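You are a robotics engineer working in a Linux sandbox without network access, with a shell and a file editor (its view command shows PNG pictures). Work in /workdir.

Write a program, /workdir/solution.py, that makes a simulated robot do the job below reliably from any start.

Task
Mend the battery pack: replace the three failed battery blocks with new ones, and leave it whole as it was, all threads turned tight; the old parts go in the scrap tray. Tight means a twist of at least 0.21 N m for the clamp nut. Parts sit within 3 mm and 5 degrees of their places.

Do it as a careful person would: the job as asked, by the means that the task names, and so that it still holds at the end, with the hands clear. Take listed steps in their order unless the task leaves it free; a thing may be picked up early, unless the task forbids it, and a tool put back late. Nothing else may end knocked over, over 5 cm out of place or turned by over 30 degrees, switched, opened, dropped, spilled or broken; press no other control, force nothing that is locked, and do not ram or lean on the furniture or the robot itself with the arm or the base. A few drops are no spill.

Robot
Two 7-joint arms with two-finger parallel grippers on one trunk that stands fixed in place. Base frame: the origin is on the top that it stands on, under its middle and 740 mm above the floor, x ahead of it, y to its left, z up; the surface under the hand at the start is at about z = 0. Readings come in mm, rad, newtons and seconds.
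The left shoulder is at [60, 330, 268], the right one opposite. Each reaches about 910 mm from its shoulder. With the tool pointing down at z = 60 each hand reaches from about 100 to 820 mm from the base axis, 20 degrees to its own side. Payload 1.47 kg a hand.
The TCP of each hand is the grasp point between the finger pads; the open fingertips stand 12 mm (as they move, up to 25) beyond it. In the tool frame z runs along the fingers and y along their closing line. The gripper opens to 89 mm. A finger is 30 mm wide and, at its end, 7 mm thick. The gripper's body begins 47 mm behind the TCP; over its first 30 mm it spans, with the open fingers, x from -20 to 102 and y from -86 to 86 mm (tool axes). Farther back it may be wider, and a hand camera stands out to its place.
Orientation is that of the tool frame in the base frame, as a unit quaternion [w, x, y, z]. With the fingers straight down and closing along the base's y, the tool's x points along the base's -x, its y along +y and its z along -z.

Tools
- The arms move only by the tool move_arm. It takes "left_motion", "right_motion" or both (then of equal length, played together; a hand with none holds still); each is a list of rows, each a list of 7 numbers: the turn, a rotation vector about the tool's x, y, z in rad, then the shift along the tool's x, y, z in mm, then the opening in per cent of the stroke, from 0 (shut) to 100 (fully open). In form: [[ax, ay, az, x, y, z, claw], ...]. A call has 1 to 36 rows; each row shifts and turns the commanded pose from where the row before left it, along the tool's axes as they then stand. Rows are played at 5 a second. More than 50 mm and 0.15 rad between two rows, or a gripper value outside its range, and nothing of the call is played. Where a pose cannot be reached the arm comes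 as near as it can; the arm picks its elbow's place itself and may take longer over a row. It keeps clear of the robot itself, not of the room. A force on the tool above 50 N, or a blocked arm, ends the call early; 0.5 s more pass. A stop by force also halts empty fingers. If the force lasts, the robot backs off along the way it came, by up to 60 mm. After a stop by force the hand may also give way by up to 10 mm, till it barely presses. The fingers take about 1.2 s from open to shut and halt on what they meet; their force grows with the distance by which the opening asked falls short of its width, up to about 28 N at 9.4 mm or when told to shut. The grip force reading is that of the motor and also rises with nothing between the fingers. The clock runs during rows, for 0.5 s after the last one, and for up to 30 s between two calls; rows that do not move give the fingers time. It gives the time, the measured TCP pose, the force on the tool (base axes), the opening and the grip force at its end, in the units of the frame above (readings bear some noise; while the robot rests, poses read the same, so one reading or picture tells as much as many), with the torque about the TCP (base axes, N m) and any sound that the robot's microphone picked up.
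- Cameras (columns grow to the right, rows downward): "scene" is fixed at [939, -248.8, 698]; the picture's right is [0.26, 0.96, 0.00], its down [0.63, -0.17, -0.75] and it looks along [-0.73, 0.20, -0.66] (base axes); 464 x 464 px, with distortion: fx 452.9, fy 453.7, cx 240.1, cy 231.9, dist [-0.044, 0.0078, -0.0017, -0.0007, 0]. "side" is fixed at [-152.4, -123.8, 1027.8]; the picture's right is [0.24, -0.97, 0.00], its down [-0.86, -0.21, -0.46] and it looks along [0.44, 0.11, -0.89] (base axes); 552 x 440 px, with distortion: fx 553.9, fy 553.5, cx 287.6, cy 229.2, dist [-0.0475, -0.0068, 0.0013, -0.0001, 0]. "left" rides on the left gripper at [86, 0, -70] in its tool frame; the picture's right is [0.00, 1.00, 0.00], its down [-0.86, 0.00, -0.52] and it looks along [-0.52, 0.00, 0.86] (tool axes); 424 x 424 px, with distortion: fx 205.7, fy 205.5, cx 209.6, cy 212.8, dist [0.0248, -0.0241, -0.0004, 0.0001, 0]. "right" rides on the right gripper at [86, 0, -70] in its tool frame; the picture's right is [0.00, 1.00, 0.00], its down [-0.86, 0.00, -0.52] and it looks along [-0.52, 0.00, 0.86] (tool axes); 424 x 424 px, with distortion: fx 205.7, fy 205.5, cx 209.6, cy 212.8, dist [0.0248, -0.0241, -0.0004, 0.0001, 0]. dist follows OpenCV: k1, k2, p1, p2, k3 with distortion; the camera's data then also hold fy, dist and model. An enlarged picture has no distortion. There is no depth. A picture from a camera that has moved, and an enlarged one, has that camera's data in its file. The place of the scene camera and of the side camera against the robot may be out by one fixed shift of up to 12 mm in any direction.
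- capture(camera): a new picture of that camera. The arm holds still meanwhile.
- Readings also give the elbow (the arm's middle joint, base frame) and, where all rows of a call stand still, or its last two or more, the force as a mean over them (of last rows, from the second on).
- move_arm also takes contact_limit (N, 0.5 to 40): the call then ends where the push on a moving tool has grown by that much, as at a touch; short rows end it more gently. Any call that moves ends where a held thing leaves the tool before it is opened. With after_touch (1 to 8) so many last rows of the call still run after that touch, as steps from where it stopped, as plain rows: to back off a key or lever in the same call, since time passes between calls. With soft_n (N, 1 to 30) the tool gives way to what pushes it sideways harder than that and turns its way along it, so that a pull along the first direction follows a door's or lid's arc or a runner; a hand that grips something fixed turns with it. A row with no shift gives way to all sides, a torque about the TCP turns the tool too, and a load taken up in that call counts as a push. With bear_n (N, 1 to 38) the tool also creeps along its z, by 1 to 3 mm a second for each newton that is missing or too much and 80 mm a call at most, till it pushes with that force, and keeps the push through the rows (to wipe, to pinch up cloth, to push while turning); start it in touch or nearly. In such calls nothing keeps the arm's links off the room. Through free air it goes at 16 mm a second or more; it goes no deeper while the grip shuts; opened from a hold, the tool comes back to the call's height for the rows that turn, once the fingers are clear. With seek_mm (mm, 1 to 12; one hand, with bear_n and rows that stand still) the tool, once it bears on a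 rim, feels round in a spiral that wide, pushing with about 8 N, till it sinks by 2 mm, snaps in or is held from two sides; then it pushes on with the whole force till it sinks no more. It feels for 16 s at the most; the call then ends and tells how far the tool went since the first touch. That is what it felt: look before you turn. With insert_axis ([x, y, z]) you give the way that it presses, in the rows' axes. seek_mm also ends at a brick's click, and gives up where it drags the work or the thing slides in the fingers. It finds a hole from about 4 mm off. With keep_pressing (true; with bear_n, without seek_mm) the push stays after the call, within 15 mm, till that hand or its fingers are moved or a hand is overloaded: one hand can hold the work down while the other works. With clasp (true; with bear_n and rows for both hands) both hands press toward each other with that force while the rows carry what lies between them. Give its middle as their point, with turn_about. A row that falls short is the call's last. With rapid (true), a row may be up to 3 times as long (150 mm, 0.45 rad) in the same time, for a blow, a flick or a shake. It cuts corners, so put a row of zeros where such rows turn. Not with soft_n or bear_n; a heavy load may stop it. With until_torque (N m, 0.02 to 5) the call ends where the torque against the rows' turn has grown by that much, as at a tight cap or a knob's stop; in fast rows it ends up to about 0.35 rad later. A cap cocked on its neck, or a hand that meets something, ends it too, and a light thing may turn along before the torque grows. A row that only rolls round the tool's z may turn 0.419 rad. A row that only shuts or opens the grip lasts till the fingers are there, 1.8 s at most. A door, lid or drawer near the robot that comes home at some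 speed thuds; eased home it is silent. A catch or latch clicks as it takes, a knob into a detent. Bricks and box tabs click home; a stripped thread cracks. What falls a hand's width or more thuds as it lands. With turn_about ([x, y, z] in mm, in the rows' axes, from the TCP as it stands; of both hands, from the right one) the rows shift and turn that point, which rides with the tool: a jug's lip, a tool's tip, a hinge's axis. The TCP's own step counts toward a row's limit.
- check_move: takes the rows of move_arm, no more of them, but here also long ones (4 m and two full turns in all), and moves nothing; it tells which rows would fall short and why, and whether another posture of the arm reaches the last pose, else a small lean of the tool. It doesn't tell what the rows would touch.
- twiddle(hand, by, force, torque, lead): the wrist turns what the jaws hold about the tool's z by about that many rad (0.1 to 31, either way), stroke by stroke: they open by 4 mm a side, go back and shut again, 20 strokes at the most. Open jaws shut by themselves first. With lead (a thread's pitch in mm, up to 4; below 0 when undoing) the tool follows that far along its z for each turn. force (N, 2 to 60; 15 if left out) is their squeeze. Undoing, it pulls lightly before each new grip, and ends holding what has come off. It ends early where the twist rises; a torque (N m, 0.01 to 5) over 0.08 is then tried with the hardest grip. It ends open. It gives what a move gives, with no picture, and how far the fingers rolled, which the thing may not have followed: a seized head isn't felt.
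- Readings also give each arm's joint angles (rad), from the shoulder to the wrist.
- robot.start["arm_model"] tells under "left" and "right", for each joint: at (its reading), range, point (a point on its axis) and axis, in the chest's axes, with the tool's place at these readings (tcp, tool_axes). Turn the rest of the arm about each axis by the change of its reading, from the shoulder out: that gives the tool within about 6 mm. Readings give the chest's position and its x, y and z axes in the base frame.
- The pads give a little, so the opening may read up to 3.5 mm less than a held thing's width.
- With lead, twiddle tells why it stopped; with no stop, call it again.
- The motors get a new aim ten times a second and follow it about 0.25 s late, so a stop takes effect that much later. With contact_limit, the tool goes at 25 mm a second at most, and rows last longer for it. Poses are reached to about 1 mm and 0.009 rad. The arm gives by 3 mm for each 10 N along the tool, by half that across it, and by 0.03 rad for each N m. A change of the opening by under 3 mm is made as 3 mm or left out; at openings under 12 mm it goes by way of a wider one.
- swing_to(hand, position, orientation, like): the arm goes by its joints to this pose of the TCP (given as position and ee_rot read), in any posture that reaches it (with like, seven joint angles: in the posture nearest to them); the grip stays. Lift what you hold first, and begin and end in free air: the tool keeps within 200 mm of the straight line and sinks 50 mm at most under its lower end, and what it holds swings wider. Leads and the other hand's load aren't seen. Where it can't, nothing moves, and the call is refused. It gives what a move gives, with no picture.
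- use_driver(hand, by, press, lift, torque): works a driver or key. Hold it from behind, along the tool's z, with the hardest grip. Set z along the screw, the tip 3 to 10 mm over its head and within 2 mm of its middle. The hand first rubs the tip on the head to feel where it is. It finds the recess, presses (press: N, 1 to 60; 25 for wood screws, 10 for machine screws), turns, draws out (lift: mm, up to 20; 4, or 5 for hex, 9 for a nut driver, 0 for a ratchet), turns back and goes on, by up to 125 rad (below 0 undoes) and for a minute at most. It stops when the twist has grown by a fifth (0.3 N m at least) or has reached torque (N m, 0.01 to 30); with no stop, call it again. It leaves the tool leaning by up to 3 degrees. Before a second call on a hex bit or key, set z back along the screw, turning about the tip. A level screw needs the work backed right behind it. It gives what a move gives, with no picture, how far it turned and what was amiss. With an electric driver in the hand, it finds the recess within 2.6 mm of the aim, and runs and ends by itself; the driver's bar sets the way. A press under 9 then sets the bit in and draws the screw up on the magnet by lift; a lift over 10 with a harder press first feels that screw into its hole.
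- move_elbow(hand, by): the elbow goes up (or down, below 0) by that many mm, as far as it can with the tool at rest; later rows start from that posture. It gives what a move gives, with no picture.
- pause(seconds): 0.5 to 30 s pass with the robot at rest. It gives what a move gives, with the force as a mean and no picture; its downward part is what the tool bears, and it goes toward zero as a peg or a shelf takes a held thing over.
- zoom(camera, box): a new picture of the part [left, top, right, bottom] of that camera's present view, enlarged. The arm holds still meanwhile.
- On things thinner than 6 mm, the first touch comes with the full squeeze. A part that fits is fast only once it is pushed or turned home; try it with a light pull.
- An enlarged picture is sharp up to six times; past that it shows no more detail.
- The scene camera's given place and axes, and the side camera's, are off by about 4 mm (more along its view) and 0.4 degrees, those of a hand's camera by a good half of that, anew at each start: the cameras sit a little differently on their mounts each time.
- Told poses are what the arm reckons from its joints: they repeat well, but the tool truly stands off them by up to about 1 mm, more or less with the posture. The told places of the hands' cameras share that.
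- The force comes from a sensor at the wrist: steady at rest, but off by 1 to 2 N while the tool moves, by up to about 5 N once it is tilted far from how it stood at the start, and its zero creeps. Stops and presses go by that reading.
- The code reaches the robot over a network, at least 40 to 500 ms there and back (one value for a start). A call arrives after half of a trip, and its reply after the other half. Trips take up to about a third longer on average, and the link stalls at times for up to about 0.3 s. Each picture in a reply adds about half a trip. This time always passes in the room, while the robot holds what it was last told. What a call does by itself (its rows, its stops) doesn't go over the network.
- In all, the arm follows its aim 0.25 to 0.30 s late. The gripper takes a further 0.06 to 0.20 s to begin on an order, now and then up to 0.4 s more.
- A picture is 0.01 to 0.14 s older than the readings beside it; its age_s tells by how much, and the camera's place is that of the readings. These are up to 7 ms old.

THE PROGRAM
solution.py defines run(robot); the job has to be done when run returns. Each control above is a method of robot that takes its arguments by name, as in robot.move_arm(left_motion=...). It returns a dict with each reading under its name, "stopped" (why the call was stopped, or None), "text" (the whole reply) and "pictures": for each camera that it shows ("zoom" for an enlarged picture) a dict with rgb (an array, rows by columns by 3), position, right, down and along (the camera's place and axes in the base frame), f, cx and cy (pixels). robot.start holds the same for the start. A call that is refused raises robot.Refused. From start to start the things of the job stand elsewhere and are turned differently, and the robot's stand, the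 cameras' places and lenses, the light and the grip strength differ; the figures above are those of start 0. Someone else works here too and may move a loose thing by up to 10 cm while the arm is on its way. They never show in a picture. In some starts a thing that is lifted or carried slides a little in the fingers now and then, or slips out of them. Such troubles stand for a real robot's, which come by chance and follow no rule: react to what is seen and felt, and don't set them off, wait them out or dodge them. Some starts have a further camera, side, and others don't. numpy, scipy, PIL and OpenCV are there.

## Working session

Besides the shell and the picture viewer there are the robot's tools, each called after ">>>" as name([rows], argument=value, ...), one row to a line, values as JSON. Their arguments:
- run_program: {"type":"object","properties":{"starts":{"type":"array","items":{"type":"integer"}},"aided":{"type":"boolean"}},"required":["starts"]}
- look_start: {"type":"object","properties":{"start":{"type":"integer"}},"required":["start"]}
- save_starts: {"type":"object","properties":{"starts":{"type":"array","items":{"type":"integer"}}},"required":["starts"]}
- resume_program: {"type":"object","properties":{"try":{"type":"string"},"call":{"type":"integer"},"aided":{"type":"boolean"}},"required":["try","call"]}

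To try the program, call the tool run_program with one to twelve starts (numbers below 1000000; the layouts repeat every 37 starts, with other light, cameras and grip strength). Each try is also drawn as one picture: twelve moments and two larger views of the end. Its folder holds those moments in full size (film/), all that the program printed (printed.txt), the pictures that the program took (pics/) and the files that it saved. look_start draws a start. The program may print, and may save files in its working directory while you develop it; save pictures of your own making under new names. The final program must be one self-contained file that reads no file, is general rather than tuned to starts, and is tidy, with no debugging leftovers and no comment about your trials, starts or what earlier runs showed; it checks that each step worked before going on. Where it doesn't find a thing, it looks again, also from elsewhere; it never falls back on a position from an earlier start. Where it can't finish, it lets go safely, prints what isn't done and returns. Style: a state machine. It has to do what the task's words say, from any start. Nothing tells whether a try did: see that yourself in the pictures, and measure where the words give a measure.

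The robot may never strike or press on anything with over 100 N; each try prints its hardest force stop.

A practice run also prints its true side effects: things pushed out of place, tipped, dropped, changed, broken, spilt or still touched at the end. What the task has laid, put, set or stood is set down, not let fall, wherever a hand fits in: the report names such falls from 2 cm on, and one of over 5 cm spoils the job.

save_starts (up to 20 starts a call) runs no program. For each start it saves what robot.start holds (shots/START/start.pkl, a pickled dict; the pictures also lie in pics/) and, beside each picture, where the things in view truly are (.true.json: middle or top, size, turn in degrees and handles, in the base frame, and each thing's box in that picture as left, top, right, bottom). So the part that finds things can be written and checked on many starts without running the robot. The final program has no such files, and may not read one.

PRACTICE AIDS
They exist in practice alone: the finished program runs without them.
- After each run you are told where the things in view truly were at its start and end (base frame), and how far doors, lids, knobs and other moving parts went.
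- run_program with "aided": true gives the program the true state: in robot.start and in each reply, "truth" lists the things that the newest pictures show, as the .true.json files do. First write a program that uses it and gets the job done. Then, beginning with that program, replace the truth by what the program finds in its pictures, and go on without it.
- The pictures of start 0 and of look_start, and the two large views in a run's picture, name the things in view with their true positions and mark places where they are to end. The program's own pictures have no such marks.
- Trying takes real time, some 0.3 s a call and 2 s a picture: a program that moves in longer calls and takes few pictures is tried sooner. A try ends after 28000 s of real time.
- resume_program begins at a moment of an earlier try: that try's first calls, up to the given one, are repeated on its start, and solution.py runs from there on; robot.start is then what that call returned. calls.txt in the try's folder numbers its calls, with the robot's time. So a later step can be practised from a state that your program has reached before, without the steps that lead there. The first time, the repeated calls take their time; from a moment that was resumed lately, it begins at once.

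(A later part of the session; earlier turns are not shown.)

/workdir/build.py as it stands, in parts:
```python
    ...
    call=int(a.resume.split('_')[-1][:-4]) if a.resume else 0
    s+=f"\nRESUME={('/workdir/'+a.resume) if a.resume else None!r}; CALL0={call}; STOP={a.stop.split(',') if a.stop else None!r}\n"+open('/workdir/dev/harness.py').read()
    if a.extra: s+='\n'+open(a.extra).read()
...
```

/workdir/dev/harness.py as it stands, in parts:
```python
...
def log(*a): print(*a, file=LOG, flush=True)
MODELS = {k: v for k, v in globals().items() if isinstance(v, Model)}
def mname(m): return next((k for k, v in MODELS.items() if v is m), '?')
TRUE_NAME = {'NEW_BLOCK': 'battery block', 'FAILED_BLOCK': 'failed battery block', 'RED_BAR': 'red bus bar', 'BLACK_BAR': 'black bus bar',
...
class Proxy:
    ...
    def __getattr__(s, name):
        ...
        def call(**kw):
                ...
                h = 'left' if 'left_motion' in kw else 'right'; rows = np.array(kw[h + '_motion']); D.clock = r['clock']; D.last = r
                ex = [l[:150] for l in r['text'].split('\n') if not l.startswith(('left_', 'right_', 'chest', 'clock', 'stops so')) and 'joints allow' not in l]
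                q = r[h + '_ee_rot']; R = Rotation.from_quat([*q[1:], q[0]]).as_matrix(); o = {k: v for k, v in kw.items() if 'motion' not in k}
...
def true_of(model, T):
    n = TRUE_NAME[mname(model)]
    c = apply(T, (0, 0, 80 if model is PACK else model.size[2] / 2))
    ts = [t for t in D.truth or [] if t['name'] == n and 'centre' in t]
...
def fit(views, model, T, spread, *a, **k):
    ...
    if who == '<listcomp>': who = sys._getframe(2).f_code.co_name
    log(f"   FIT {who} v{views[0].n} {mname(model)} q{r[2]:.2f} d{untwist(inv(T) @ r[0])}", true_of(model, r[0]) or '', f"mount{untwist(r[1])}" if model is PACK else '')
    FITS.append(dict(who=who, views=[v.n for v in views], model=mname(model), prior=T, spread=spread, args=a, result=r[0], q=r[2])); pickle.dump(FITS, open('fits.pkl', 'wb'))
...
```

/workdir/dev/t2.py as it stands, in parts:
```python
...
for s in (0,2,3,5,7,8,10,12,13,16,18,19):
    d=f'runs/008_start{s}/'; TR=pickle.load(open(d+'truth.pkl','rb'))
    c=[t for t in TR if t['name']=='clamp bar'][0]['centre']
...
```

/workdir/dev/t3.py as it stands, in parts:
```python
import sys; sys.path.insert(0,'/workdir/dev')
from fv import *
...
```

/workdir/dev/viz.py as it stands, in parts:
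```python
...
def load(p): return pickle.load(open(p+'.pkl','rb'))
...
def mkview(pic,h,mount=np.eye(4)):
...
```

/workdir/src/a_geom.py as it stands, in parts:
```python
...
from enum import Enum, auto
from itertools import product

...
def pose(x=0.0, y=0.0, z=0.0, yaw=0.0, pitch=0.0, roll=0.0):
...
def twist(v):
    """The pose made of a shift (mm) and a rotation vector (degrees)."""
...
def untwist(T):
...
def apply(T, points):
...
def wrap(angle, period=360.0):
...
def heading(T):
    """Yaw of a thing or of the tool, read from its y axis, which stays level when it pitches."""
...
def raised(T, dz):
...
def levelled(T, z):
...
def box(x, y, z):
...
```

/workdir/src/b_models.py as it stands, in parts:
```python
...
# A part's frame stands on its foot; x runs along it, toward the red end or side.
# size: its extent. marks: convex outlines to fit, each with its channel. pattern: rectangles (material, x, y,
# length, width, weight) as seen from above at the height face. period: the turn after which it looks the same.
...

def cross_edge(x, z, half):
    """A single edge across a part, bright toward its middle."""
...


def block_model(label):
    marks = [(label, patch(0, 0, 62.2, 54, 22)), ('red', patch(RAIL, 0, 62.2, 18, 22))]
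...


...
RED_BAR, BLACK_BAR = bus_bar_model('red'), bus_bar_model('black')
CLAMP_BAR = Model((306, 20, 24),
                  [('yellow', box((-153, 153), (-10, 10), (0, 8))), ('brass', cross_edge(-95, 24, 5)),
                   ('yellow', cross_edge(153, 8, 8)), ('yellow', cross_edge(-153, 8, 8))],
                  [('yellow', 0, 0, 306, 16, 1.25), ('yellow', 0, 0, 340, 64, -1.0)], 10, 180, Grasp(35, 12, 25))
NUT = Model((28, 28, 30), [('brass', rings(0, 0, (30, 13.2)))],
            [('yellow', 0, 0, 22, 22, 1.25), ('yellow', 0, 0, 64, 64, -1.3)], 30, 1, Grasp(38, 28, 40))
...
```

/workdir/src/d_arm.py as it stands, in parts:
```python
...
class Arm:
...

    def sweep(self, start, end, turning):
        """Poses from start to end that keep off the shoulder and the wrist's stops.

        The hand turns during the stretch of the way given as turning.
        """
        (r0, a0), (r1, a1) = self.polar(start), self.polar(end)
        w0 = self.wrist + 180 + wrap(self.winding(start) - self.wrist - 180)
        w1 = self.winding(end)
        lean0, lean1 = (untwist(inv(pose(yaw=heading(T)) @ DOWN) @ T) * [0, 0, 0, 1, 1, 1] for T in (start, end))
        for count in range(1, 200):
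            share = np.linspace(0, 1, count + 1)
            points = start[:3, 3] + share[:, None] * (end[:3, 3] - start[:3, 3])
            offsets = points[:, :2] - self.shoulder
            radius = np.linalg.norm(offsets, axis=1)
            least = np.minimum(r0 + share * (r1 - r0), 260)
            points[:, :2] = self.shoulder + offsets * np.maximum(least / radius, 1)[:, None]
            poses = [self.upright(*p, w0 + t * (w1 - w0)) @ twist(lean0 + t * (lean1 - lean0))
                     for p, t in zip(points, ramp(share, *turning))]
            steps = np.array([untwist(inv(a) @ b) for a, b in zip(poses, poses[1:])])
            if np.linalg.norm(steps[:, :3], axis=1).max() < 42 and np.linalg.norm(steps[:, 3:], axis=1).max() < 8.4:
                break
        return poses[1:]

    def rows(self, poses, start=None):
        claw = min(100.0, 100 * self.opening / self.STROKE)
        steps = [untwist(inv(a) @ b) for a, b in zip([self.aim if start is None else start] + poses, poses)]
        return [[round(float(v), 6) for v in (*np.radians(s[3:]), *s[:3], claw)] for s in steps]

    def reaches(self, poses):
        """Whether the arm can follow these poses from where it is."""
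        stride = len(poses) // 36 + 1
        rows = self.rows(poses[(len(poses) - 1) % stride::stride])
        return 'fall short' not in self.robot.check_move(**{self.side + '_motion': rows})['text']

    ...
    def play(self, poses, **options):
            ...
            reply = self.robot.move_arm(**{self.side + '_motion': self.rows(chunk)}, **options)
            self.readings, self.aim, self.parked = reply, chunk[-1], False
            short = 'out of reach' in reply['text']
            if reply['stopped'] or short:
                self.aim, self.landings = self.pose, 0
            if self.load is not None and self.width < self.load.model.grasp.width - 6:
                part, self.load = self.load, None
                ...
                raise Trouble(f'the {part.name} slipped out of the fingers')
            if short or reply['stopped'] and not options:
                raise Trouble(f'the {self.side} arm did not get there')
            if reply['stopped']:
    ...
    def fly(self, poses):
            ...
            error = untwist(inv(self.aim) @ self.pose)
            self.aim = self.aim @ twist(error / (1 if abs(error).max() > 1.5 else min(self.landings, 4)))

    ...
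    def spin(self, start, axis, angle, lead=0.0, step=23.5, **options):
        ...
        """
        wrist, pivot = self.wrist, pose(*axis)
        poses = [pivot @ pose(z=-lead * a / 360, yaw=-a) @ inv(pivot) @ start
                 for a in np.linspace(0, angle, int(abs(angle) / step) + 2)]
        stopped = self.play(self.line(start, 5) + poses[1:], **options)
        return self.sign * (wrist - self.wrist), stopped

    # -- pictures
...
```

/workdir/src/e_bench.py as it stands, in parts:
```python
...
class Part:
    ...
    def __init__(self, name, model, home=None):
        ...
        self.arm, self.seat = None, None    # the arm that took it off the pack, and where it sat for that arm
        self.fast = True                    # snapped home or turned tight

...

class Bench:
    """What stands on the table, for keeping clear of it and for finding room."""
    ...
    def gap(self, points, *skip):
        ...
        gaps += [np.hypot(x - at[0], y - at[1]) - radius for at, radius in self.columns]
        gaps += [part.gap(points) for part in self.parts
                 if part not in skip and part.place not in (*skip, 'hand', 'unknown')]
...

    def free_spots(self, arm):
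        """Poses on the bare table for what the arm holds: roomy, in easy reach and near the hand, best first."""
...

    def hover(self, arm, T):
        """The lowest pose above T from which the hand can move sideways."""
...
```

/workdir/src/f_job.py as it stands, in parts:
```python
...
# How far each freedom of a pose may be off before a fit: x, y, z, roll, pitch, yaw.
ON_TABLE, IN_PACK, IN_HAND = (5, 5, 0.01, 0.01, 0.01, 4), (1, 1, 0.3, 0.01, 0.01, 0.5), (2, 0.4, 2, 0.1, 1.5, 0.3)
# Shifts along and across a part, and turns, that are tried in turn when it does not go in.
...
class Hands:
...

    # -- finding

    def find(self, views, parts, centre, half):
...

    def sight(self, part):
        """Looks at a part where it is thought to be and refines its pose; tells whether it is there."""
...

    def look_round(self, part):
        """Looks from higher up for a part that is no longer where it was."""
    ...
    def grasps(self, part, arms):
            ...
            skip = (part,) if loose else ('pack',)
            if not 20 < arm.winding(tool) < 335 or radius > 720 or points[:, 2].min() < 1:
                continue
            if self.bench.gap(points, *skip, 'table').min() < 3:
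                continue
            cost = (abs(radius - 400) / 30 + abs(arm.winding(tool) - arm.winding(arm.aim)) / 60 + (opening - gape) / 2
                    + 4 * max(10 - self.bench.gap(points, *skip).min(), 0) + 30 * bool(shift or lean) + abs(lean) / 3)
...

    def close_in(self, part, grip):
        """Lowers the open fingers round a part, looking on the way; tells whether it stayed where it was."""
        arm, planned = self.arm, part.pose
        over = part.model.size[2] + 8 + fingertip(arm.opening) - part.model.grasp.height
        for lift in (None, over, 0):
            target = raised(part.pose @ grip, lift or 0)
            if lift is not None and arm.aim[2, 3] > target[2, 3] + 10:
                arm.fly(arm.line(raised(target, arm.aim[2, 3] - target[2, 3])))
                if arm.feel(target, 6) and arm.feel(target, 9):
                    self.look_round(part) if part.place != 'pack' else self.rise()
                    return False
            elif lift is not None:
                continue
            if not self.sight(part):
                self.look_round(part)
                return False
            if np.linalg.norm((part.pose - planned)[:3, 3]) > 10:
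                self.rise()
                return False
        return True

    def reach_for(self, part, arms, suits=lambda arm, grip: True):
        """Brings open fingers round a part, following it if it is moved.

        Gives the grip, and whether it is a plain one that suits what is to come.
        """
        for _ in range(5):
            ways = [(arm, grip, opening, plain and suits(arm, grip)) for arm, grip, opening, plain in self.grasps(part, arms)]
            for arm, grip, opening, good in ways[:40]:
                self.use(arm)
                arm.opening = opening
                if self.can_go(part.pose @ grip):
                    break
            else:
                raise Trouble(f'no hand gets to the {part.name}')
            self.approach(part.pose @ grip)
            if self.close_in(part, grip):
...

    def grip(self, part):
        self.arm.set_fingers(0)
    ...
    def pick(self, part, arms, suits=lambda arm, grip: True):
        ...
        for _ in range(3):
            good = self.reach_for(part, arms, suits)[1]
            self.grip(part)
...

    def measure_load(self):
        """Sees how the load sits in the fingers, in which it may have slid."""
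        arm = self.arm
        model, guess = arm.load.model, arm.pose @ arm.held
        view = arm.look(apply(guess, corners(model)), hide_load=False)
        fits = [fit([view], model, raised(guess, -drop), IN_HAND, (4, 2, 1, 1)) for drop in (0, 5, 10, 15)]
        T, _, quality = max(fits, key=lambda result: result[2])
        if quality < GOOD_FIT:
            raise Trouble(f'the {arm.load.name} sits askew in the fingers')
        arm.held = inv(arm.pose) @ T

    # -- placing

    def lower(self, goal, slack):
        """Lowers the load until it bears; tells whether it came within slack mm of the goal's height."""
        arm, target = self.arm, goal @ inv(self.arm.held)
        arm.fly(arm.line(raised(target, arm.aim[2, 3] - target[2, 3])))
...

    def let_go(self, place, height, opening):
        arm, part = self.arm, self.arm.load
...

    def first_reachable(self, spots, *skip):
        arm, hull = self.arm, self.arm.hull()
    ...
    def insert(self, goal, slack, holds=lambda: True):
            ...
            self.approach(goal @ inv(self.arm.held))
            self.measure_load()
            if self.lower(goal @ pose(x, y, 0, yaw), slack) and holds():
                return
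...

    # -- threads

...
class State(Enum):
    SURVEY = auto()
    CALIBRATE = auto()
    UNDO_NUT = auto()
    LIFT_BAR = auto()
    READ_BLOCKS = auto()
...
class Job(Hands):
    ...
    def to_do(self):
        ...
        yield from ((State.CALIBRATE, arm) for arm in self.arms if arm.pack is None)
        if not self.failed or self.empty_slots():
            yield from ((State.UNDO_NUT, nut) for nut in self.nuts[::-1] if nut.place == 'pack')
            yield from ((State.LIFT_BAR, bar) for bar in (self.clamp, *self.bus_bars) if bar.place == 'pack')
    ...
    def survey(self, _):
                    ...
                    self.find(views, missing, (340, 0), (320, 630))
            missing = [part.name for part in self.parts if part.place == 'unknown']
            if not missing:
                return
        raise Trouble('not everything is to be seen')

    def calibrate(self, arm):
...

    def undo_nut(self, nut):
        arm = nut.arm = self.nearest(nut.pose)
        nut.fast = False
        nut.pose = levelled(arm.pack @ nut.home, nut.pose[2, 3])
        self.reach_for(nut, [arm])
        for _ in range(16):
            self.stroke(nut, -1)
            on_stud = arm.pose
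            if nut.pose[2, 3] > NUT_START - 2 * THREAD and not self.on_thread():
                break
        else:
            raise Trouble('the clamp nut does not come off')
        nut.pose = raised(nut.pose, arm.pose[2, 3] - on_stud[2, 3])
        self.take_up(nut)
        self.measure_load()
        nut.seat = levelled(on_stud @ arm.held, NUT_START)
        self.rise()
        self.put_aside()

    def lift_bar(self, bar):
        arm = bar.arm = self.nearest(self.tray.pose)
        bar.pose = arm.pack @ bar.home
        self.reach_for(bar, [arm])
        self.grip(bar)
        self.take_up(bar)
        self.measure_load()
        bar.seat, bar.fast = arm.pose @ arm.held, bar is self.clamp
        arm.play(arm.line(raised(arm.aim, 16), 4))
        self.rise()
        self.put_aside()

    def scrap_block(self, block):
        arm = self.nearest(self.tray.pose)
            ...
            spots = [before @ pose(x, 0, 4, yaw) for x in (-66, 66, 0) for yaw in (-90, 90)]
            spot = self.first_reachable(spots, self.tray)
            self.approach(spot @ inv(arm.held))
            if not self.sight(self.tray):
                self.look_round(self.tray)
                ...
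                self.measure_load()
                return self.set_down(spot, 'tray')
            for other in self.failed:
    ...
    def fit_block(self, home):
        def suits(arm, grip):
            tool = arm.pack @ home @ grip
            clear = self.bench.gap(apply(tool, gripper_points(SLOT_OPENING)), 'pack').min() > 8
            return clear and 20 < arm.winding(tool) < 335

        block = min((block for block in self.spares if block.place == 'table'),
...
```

View /workdir/tmp/m.png

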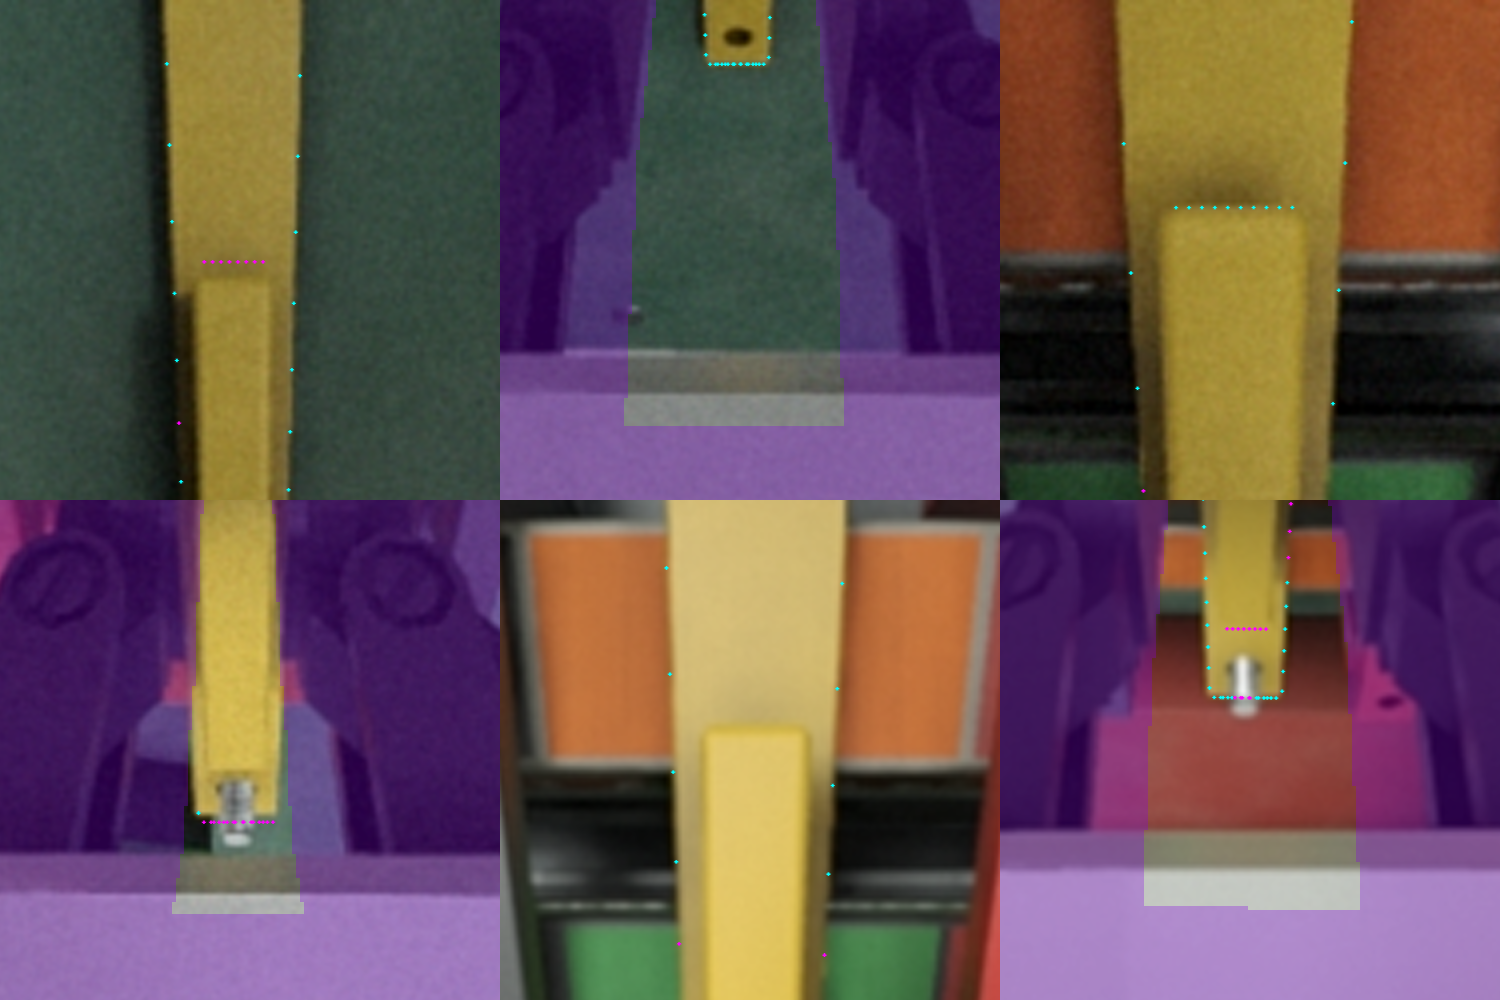

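```bash
cd /workdir; python - <<'E'
p='src/b_models.py'; s=open(p).read()
a=s.index("CLAMP_BAR = Model"); b=s.index("NUT = Model")
s=s[:a]+'''CLAMP_BAR = Model((306, 20, 24),
                  [('yellow', box((-153, 153), (-10, 10), (0.3, 7.7)))]
                  + [('yellow', np.array([[152.7 * k, 8 * k, 7.6], [152.7 * k, -8 * k, 7.6]])) for k in (-1, 1)],
                  [('yellow', 0, 0, 306, 16, 1.25), ('yellow', 0, 0, 340, 64, -1.0)], 10, 180, Grasp(35, 12, 25))
'''+s[b:]
a=s.index("def cross_edge"); b=s.index("def block_model")
s=s[:a]+s[b:]
s=s.replace("marks: convex outlines to fit","marks: convex outlines or single edges to fit")
open(p,'w').write(s)

p='src/d_arm.py'; s=open(p).read()
a=s.index("    def sweep("); b=s.index("    def rows(")
s=s[:a]+'''    def sweep(self, start, end, turning):
        """Poses from start to end that keep off the shoulder and the wrist's stops.

        The hand turns during the stretch of the way given as turning.
        """
        share = np.linspace(0, 1, 401)[:, None]
        points = start[:3, 3] + share * (end[:3, 3] - start[:3, 3])
        offsets = points[:, :2] - self.shoulder
        radius = np.linalg.norm(offsets, axis=1, keepdims=True)
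        least = np.minimum(radius[0] + share * (radius[-1] - radius[0]), 260)
        points[:, :2] = self.shoulder + offsets * np.maximum(least / radius, 1)
        w0, w1 = self.wrist + 180 + wrap(self.winding(start) - self.wrist - 180), self.winding(end)
        lean0, lean1 = (untwist(inv(pose(yaw=heading(T)) @ DOWN) @ T)[3:] for T in (start, end))
        turn = ramp(share, *turning)
        bearing = np.degrees(np.unwrap(np.arctan2(offsets[:, 1], offsets[:, 0])))[:, None]
        path = np.c_[points, bearing + self.sign * (w0 + turn * (w1 - w0)), lean0 + turn * (lean1 - lean0)]
        steps = np.diff(path, axis=0)
        effort = np.maximum(np.linalg.norm(steps[:, :3], axis=1) / 42, np.linalg.norm(steps[:, 3:], axis=1) / 8)
        effort = np.r_[0, np.cumsum(effort + 1e-9)]
        marks = np.linspace(0, effort[-1], int(effort[-1]) + 2)[1:]
        return [pose(*p[:4]) @ DOWN @ twist([0, 0, 0, *p[4:]])
                for p in np.transpose([np.interp(marks, effort, column) for column in path.T])]

    def progress(self, poses):
        """The pose on a path that is nearest to the measured one: there a stop leaves the commanded pose."""
        nearest = []
        for a, b in zip(poses, poses[1:]):
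            row, done = untwist(inv(a) @ b), untwist(inv(a) @ self.pose)
            part = row * np.clip(row @ done / (row @ row + 1e-9), -1, 1)
            nearest.append((np.linalg.norm(done - part), a @ twist(part)))
        return min(nearest, key=lambda pair: pair[0])[1]

'''+s[b:]
s=s.replace('''            self.readings, self.aim, self.parked = reply, chunk[-1], False
            short = 'out of reach' in reply['text']
            if reply['stopped'] or short:
                self.aim, self.landings = self.pose, 0
''','''            self.readings, self.parked = reply, False
            short = 'out of reach' in reply['text'] or reply['stopped'] and not options
            if short:
                self.aim, self.landings = self.pose, 0
            else:
                self.aim = self.progress([self.aim] + chunk) if reply['stopped'] else chunk[-1]
''')
s=s.replace('''            if short or reply['stopped'] and not options:
''','''            if short:
''')
s=s.replace("twist(error / (1 if abs(error).max() > 1.5 else min(self.landings, 4)))","twist(error / (1 if abs(error).max() > 2.5 else min(self.landings, 6)))")
s=s.replace('''        wrist, pivot = self.wrist, pose(*axis)
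''','''        wrist, pivot = self.wrist, pose(*axis)
''')
s=s.replace('''        return self.sign * (wrist - self.wrist), stopped
''','''        rough = self.sign * (wrist - self.wrist)
        return rough + wrap(heading(start) - heading(self.pose) - rough), stopped
''')
open(p,'w').write(s)

p='src/e_bench.py'; s=open(p).read()
a=s.index("        self.fast = True"); b=s.index("class Bench")
s=s[:a]+'''        self.spot = None                    # room on the table that is kept for it
        self.fast = True                    # snapped home or turned tight

    def gap(self, points, at):
        """How far points lie outside its box, which reaches down to the table; below 0 inside."""
        length, width, height = self.model.size
        local = apply(inv(at), points)
        beyond = np.concatenate([abs(local[..., :2]) - (length / 2, width / 2), local[..., 2:] - height], -1)
        return np.linalg.norm(np.maximum(beyond, 0), axis=-1) + np.minimum(beyond.max(-1), 0)


'''+s[b:]
s=s.replace("gaps += [part.gap(points) for part in self.parts","gaps += [part.gap(points, part.pose) for part in self.parts")
a=s.index("    def free_spots"); b=s.index("    def hover")
s=s[:a]+'''    def admits(self, arm, tool, opening, margin, *skip):
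        """Whether the wrist can take a pose and the hand has room there."""
        return 20 < arm.winding(tool) < 335 and self.gap(apply(tool, gripper_points(opening)), *skip).min() > margin

    def free_spots(self, arm, part, grip):
        """Poses on the bare table to which an arm can bring a part, as (cost, pose); roomy and near ones first."""
        length, width, _ = part.model.size
        kept = [other.gap(self.floor, other.spot) for other in self.parts if other is not part and other.spot is not None]
        room = np.float32(np.min([self.bare, self.gap(self.floor), *kept], 0))
        x, y = np.moveaxis(self.floor[..., :2] - arm.shoulder, -1, 0)
        radius, offsets = np.hypot(x, y), grid((0, 0), (length / 2 + 10,) * 2, self.CELL, 0)
        spots = []
        for yaw in range(0, 360, 15):
            local = abs(offsets @ pose(yaw=yaw)[:3, :3])
            margin = cv2.erode(room, np.uint8((local[..., 0] <= length / 2) & (local[..., 1] <= width / 2)))
            winding = arm.sign * (yaw + heading(grip) - np.degrees(np.arctan2(y, x))) % 360
            cost = (np.linalg.norm(self.floor - part.pose[:3, 3], axis=-1) / 20 + abs(radius - 400) / 20
                    + abs(winding - arm.winding(part.pose @ grip)) / 30 - np.minimum(margin, 50))
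            usable = (margin > 12) & (radius > 235) & (radius < 600) & (abs(winding - 180) < 140)
            spots += [(cost[i, j], *self.floor[i, j], yaw) for i, j in np.argwhere(usable[::2, ::2]) * 2]
        for cost, *spot in sorted(spots):
            if self.admits(arm, pose(*spot) @ grip, part.model.grasp.opening, 15):
                yield cost, pose(*spot)

'''+s[b:]
open(p,'w').write(s)

p='src/f_job.py'; s=open(p).read()
s=s.replace('''ON_TABLE, IN_PACK, IN_HAND = (5, 5, 0.01, 0.01, 0.01, 4), (1, 1, 0.3, 0.01, 0.01, 0.5), (2, 0.4, 2, 0.1, 1.5, 0.3)''',
'''STANDING, END_SEEN, IN_HAND = (5, 5, 0.01, 0.01, 0.01, 4), (0.1, 5, 0.7, 0.01, 0.01, 2), (0.3, 0.4, 3, 0.1, 1.5, 0.3)''')
a=s.index("    def sight("); b=s.index("    def look_round")
s=s[:a]+'''    def sight(self, part, spread=STANDING):
        """Looks at a part where it is thought to be and refines its pose; tells whether it is there."""
        view = self.arm.look(apply(part.pose, corners(part.model)))
        T, _, quality = fit([view], part.model, part.pose, spread)
        if quality > GOOD_FIT:
            part.pose = levelled(T, part.pose[2, 3])
        return quality > GOOD_FIT

'''+s[b:]
s=s.replace('''    # -- finding
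''','''    def descend(self, target, slack, overshoot=0.0):
        """Goes straight down to a pose, feeling its way; tells whether it came within slack mm of it."""
        arm = self.arm
        arm.fly(arm.line(raised(target, arm.aim[2, 3] - target[2, 3])))
        for limit in (4, 9):
            arm.feel(raised(target, -overshoot), limit)
            if arm.pose[2, 3] < target[2, 3] + slack:
                return True
        return False

    # -- finding
''')
a=s.index("    def close_in("); b=s.index("    def grip(")
s=s[:a]+'''    def close_in(self, part, grip):
        """Lowers the open fingers round a part, looking on the way; tells whether it stayed where it was."""
        (length, _, height), planned = part.model.size, part.pose
        loose, long = part.place != 'pack', length > 200
        self.approach(part.pose @ grip @ pose(x=length / 2 - 90 if long else 0))    # with the near end in view
        there = self.sight(part) or not loose
        above = height + 8 + fingertip(self.arm.opening) - part.model.grasp.height
        for lift in (above, 0) if loose and height < 50 else (0,):
            if there and np.linalg.norm((part.pose - planned)[:3, 3]) > 12:
                self.rise()
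                return False
            there = (there and self.descend(raised(part.pose @ grip, lift), 2.5)
                     and (not loose or self.sight(part, END_SEEN if long else STANDING)))
        if not there:
            self.look_round(part) if loose else self.rise()
        return there

    def reach_for(self, part, arms, suits=lambda arm, grip: True):
        """Brings open fingers round a part, following it if it is moved.

        Tells whether the grip is a plain one that suits what is to come.
        """
        for _ in range(5):
            ways = [(plain and suits(arm, grip), arm, grip, opening) for arm, grip, opening, plain in self.grasps(part, arms)]
            for good, arm, grip, opening in ways[:40]:
                self.use(arm)
                arm.opening = opening
                if self.can_go(part.pose @ grip):
                    break
            else:
                raise Trouble(f'no hand gets to the {part.name}')
            if self.close_in(part, grip):
                return good
        raise Trouble(f'the fingers do not get round the {part.name}')

'''+s[b:]
s=s.replace("good = self.reach_for(part, arms, suits)[1]","good = self.reach_for(part, arms, suits)")
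a=s.index("    def measure_load("); b=s.index("    def let_go(")
s=s[:a]+'''    def measure_load(self):
        """Sees how the load sits in the fingers, in which it may have slid or tipped."""
        arm = self.arm
        model, pads = arm.load.model, pose(z=arm.load.model.grasp.height - 15)
        view = arm.look(apply(arm.pose @ arm.held, corners(model)), hide_load=False)
        model = model._replace(marks=placed(model.marks, inv(pads)))
        fits = [fit([view], model, raised(arm.pose @ arm.held @ pads, -drop), IN_HAND, (4, 2, 1, 1))
                for drop in (0, 5, 10, 15)]
        T, _, quality = next((result for result in fits if result[2] > 0.7), max(fits, key=lambda result: result[2]))
        if quality < GOOD_FIT:
            raise Trouble(f'the {arm.load.name} sits askew in the fingers')
        arm.held = inv(arm.pose) @ T @ inv(pads)

    # -- placing

'''+s[b:]
a=s.index("    def first_reachable("); b=s.index("    # -- threads")
s=s[:a]+'''    def bring_over(self, spots):
        """Carries the load over the first of the spots that the arm gets to, and gives that spot."""
        for spot in islice(spots, 30):
            if self.can_go(spot @ inv(self.arm.held)):
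                self.approach(spot @ inv(self.arm.held))
                return spot
        raise Trouble(f'there is no room for the {self.arm.load.name}')

    def set_down(self, spot, place):
        """Stands the load on a spot that the hand is over, and checks that it stays there."""
        part = self.arm.load
        self.measure_load()
        if not self.descend(spot @ inv(self.arm.held), 4, overshoot=6):
            self.bench.bare[np.linalg.norm(self.bench.floor - spot[:3, 3], axis=-1) < 40] = 0
            raise Trouble(f'the {part.name} met something on its way down')
        self.let_go(place, spot[2, 3], part.model.grasp.opening)
        self.rise()
        if not self.sight(part):
            self.look_round(part)

    def put_aside(self):
        arm, part = self.arm, self.arm.load
        spot = self.bring_over(spot for _, spot in self.bench.free_spots(arm, part, inv(arm.held)))
        part.spot = None
        self.set_down(spot, 'table')

    def insert(self, goal, slack, holds=lambda: True):
        """Brings the load down into its seat, trying round it while it does not go in."""
        for x, y, yaw in NUDGES:
            self.approach(goal @ inv(self.arm.held))
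            self.measure_load()
            if self.descend(goal @ pose(x, y, 0, yaw) @ inv(self.arm.held), slack, overshoot=5) and holds():
                return
            self.rise()
        raise Trouble(f'the {self.arm.load.name} does not go into its place')

'''+s[b:]
s=s.replace('''            if not 20 < arm.winding(tool) < 335 or radius > 720 or points[:, 2].min() < 1:
                continue
            if self.bench.gap(points, *skip, 'table').min() < 3:
                continue
''','''            if radius > 720 or points[:, 2].min() < 1 or not self.bench.admits(arm, tool, gape, 3, *skip, 'table'):
                continue
''')
s=s.replace('''            spot = self.first_reachable(spots, self.tray)
            self.approach(spot @ inv(arm.held))
''','''            spot = self.bring_over(spot for spot in spots
                                   if self.bench.admits(arm, spot @ inv(arm.held), 46, 6, self.tray))
''')
s=s.replace('''                self.measure_load()
                return self.set_down(spot, 'tray')''','''                return self.set_down(spot, 'tray')''')
s=s.replace('''            tool = arm.pack @ home @ grip
            clear = self.bench.gap(apply(tool, gripper_points(SLOT_OPENING)), 'pack').min() > 8
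            return clear and 20 < arm.winding(tool) < 335
''','''            return self.bench.admits(arm, arm.pack @ home @ grip, SLOT_OPENING, 8, 'pack')
''')
s=s.replace('''            missing = [part.name for part in self.parts if part.place == 'unknown']
            if not missing:
                return
        raise Trouble('not everything is to be seen')
''','''            if all(part.place != 'unknown' for part in self.parts):
                return
        raise Trouble('not everything is to be seen')

    def make_room(self, _):
        """Chooses an arm and a spot on the table for each part that has to come off, the long ones first."""
        for part in (self.clamp, *self.bus_bars, *self.nuts):
            arms = [self.nearest(part.pose)] if part.model is NUT else self.arms
            grip = pose(z=part.model.grasp.height) @ DOWN
            choices = [(*best, arm) for arm in arms for best in islice(self.bench.free_spots(arm, part, grip), 1)]
            if not choices:
                raise Trouble(f'there is no room for the {part.name}')
            _, part.spot, part.arm = min(choices, key=lambda choice: choice[0])
''')
s=s.replace("    CALIBRATE = auto()\n","    CALIBRATE = auto()\n    MAKE_ROOM = auto()\n")
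s=s.replace('''        if not self.failed or self.empty_slots():
''','''        if any(nut.arm is None for nut in self.nuts):
            yield State.MAKE_ROOM, None
        if not self.failed or self.empty_slots():
''')
s=s.replace("for nut in self.nuts[::-1] if nut.place == 'pack')","for nut in self.nuts if nut.place == 'pack')")
a=s.index("    def undo_nut("); b=s.index("    def scrap_block(")
s=s[:a]+'''    def undo_nut(self, nut):
        arm = nut.arm
        nut.fast, nut.pose = False, levelled(arm.pack @ nut.home, nut.pose[2, 3])
        self.reach_for(nut, [arm])
        nut.seat = levelled(nut.pose, NUT_START)
        for _ in range(16):
            self.stroke(nut, -1)
            if nut.pose[2, 3] > NUT_START - THREAD and not self.on_thread():
                break
        else:
            raise Trouble('the clamp nut does not come off')
        arm.load, arm.held, nut.place = nut, inv(pose(z=NUT.grasp.height) @ DOWN), 'hand'
        self.rise()
        self.put_aside()

    def lift_bar(self, bar):
        arm = bar.arm
        bar.pose = arm.pack @ bar.home
        self.reach_for(bar, [arm])
        self.grip(bar)
        self.take_up(bar)
        bar.seat, bar.fast = levelled(arm.pose @ arm.held, bar.home[2, 3]), bar is self.clamp
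        self.measure_load()
        bar.seat = levelled(arm.pose @ arm.held, bar.home[2, 3])
        arm.play(arm.line(raised(arm.aim, 16), 4))
        self.rise()
        self.put_aside()

'''+s[b:]
open(p,'w').write(s)
p='src/a_geom.py'; s=open(p).read()
s=s.replace("import product","import islice, product"); open(p,'w').write(s)
p='dev/harness.py'; s=open(p).read()
s=s.replace("def mname(m): return next((k for k, v in MODELS.items() if v is m), '?')","def mname(m): return next((k for k, v in MODELS.items() if v.pattern is m.pattern), '?')")
s=s.replace("    c = apply(T, (0, 0, 80 if model is PACK else model.size[2] / 2))","    if model is not MODELS[mname(model)]: model = MODELS[mname(model)]; T = T @ pose(z=15 - model.grasp.height)\n    c = apply(T, (0, 0, 80 if model is PACK else model.size[2] / 2))")
s=s.replace('''    log(f"   FIT {who}''','''    if who != 'measure_load' or r[2] > 0.4: log(f"   FIT {who}''')
s=s.replace("ex = [l[:150] for l in","ex = [l.replace('the force on the tool changed by as much as was asked; the commanded pose now lies on the row\\'s line, as far along as the tool got', 'touch')[:170] for l in")
open(p,'w').write(s)
E
cat > dev/t4.py <<'E'
import sys; sys.path.insert(0,'/workdir/dev')
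from viz import *
import time
for f in sorted(glob.glob('/workdir/src/[d-z]_*.py')): exec(compile(open(f).read(),f,'exec'),globals())
class R: pass
ims=[]
for s in (0,2,3,5,7,8,10,12,13,16,18,19):
    r=R(); r.start=pickle.load(open(f'shots/{s}/start.pkl','rb')); j=Job(r); d=f'runs/008_start{s}/'
    views=[mkview(load(d+'ovL0'),'left'),mkview(load(d+'ovR0'),'right')]
    j.find(views,[j.pack],(350,0),(220,330))
    for part in (j.pack,j.clamp,*j.bus_bars,*j.nuts): part.place,part.pose='pack',j.pack.pose@(np.eye(4) if part.home is None else part.home)
    j.bench.chart(views,j.pack); j.find(views,[j.tray],(340,0),(320,630)); ok=j.find(views,j.spares,(340,0),(320,630))
    t=time.time(); j.make_room(None); print(s,ok,round(time.time()-t,1),[p.arm.side[0] for p in (j.clamp,*j.bus_bars,*j.nuts)])
    room=np.minimum(j.bench.bare,j.bench.gap(j.bench.floor)); im=cv2.cvtColor(np.uint8(np.clip(room*3+40*(room>0),0,200)),cv2.COLOR_GRAY2BGR); im=cv2.resize(im,None,fx=2,fy=2)
    for p in j.parts:
        for T,c in ((p.pose if p.place!='unknown' else None,(0,255,0)),(p.spot,(0,0,255))):
            if T is not None:
                q=(apply(T,corners(p.model))[:,[1,0]]+[650,0])/2.5; cv2.polylines(im,[cv2.convexHull(q.astype(np.int32))],True,c)
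    for k,f in enumerate(j.bench.front): cv2.circle(im,(2*k,int(f/2.5)),1,(255,128,0))
    ims.append(im)
mont(ims,'tmp/m.png',3,1,[0,2,3,5,7,8,10,12,13,16,18,19])
E
python dev/t4.py
```

```text
0 True 0.6 ['l', 'l', 'l', 'r', 'l']
2 True 0.6 ['l', 'l', 'l', 'r', 'l']
3 True 0.7 ['l', 'l', 'r', 'r', 'l']
5 True 0.7 ['l', 'l', 'l', 'r', 'l']
7 True 0.7 ['l', 'l', 'l', 'r', 'l']
8 True 0.6 ['r', 'l', 'l', 'r', 'l']
10 True 0.6 ['r', 'l', 'l', 'r', 'l']
12 True 0.7 ['l', 'l', 'l', 'r', 'l']
13 True 0.6 ['l', 'l', 'l', 'r', 'l']
16 True 0.7 ['l', 'r', 'l', 'r', 'l']
18 True 0.6 ['l', 'l', 'l', 'r', 'l']
19 True 0.7 ['l', 'l', 'l', 'r', 'l']
```

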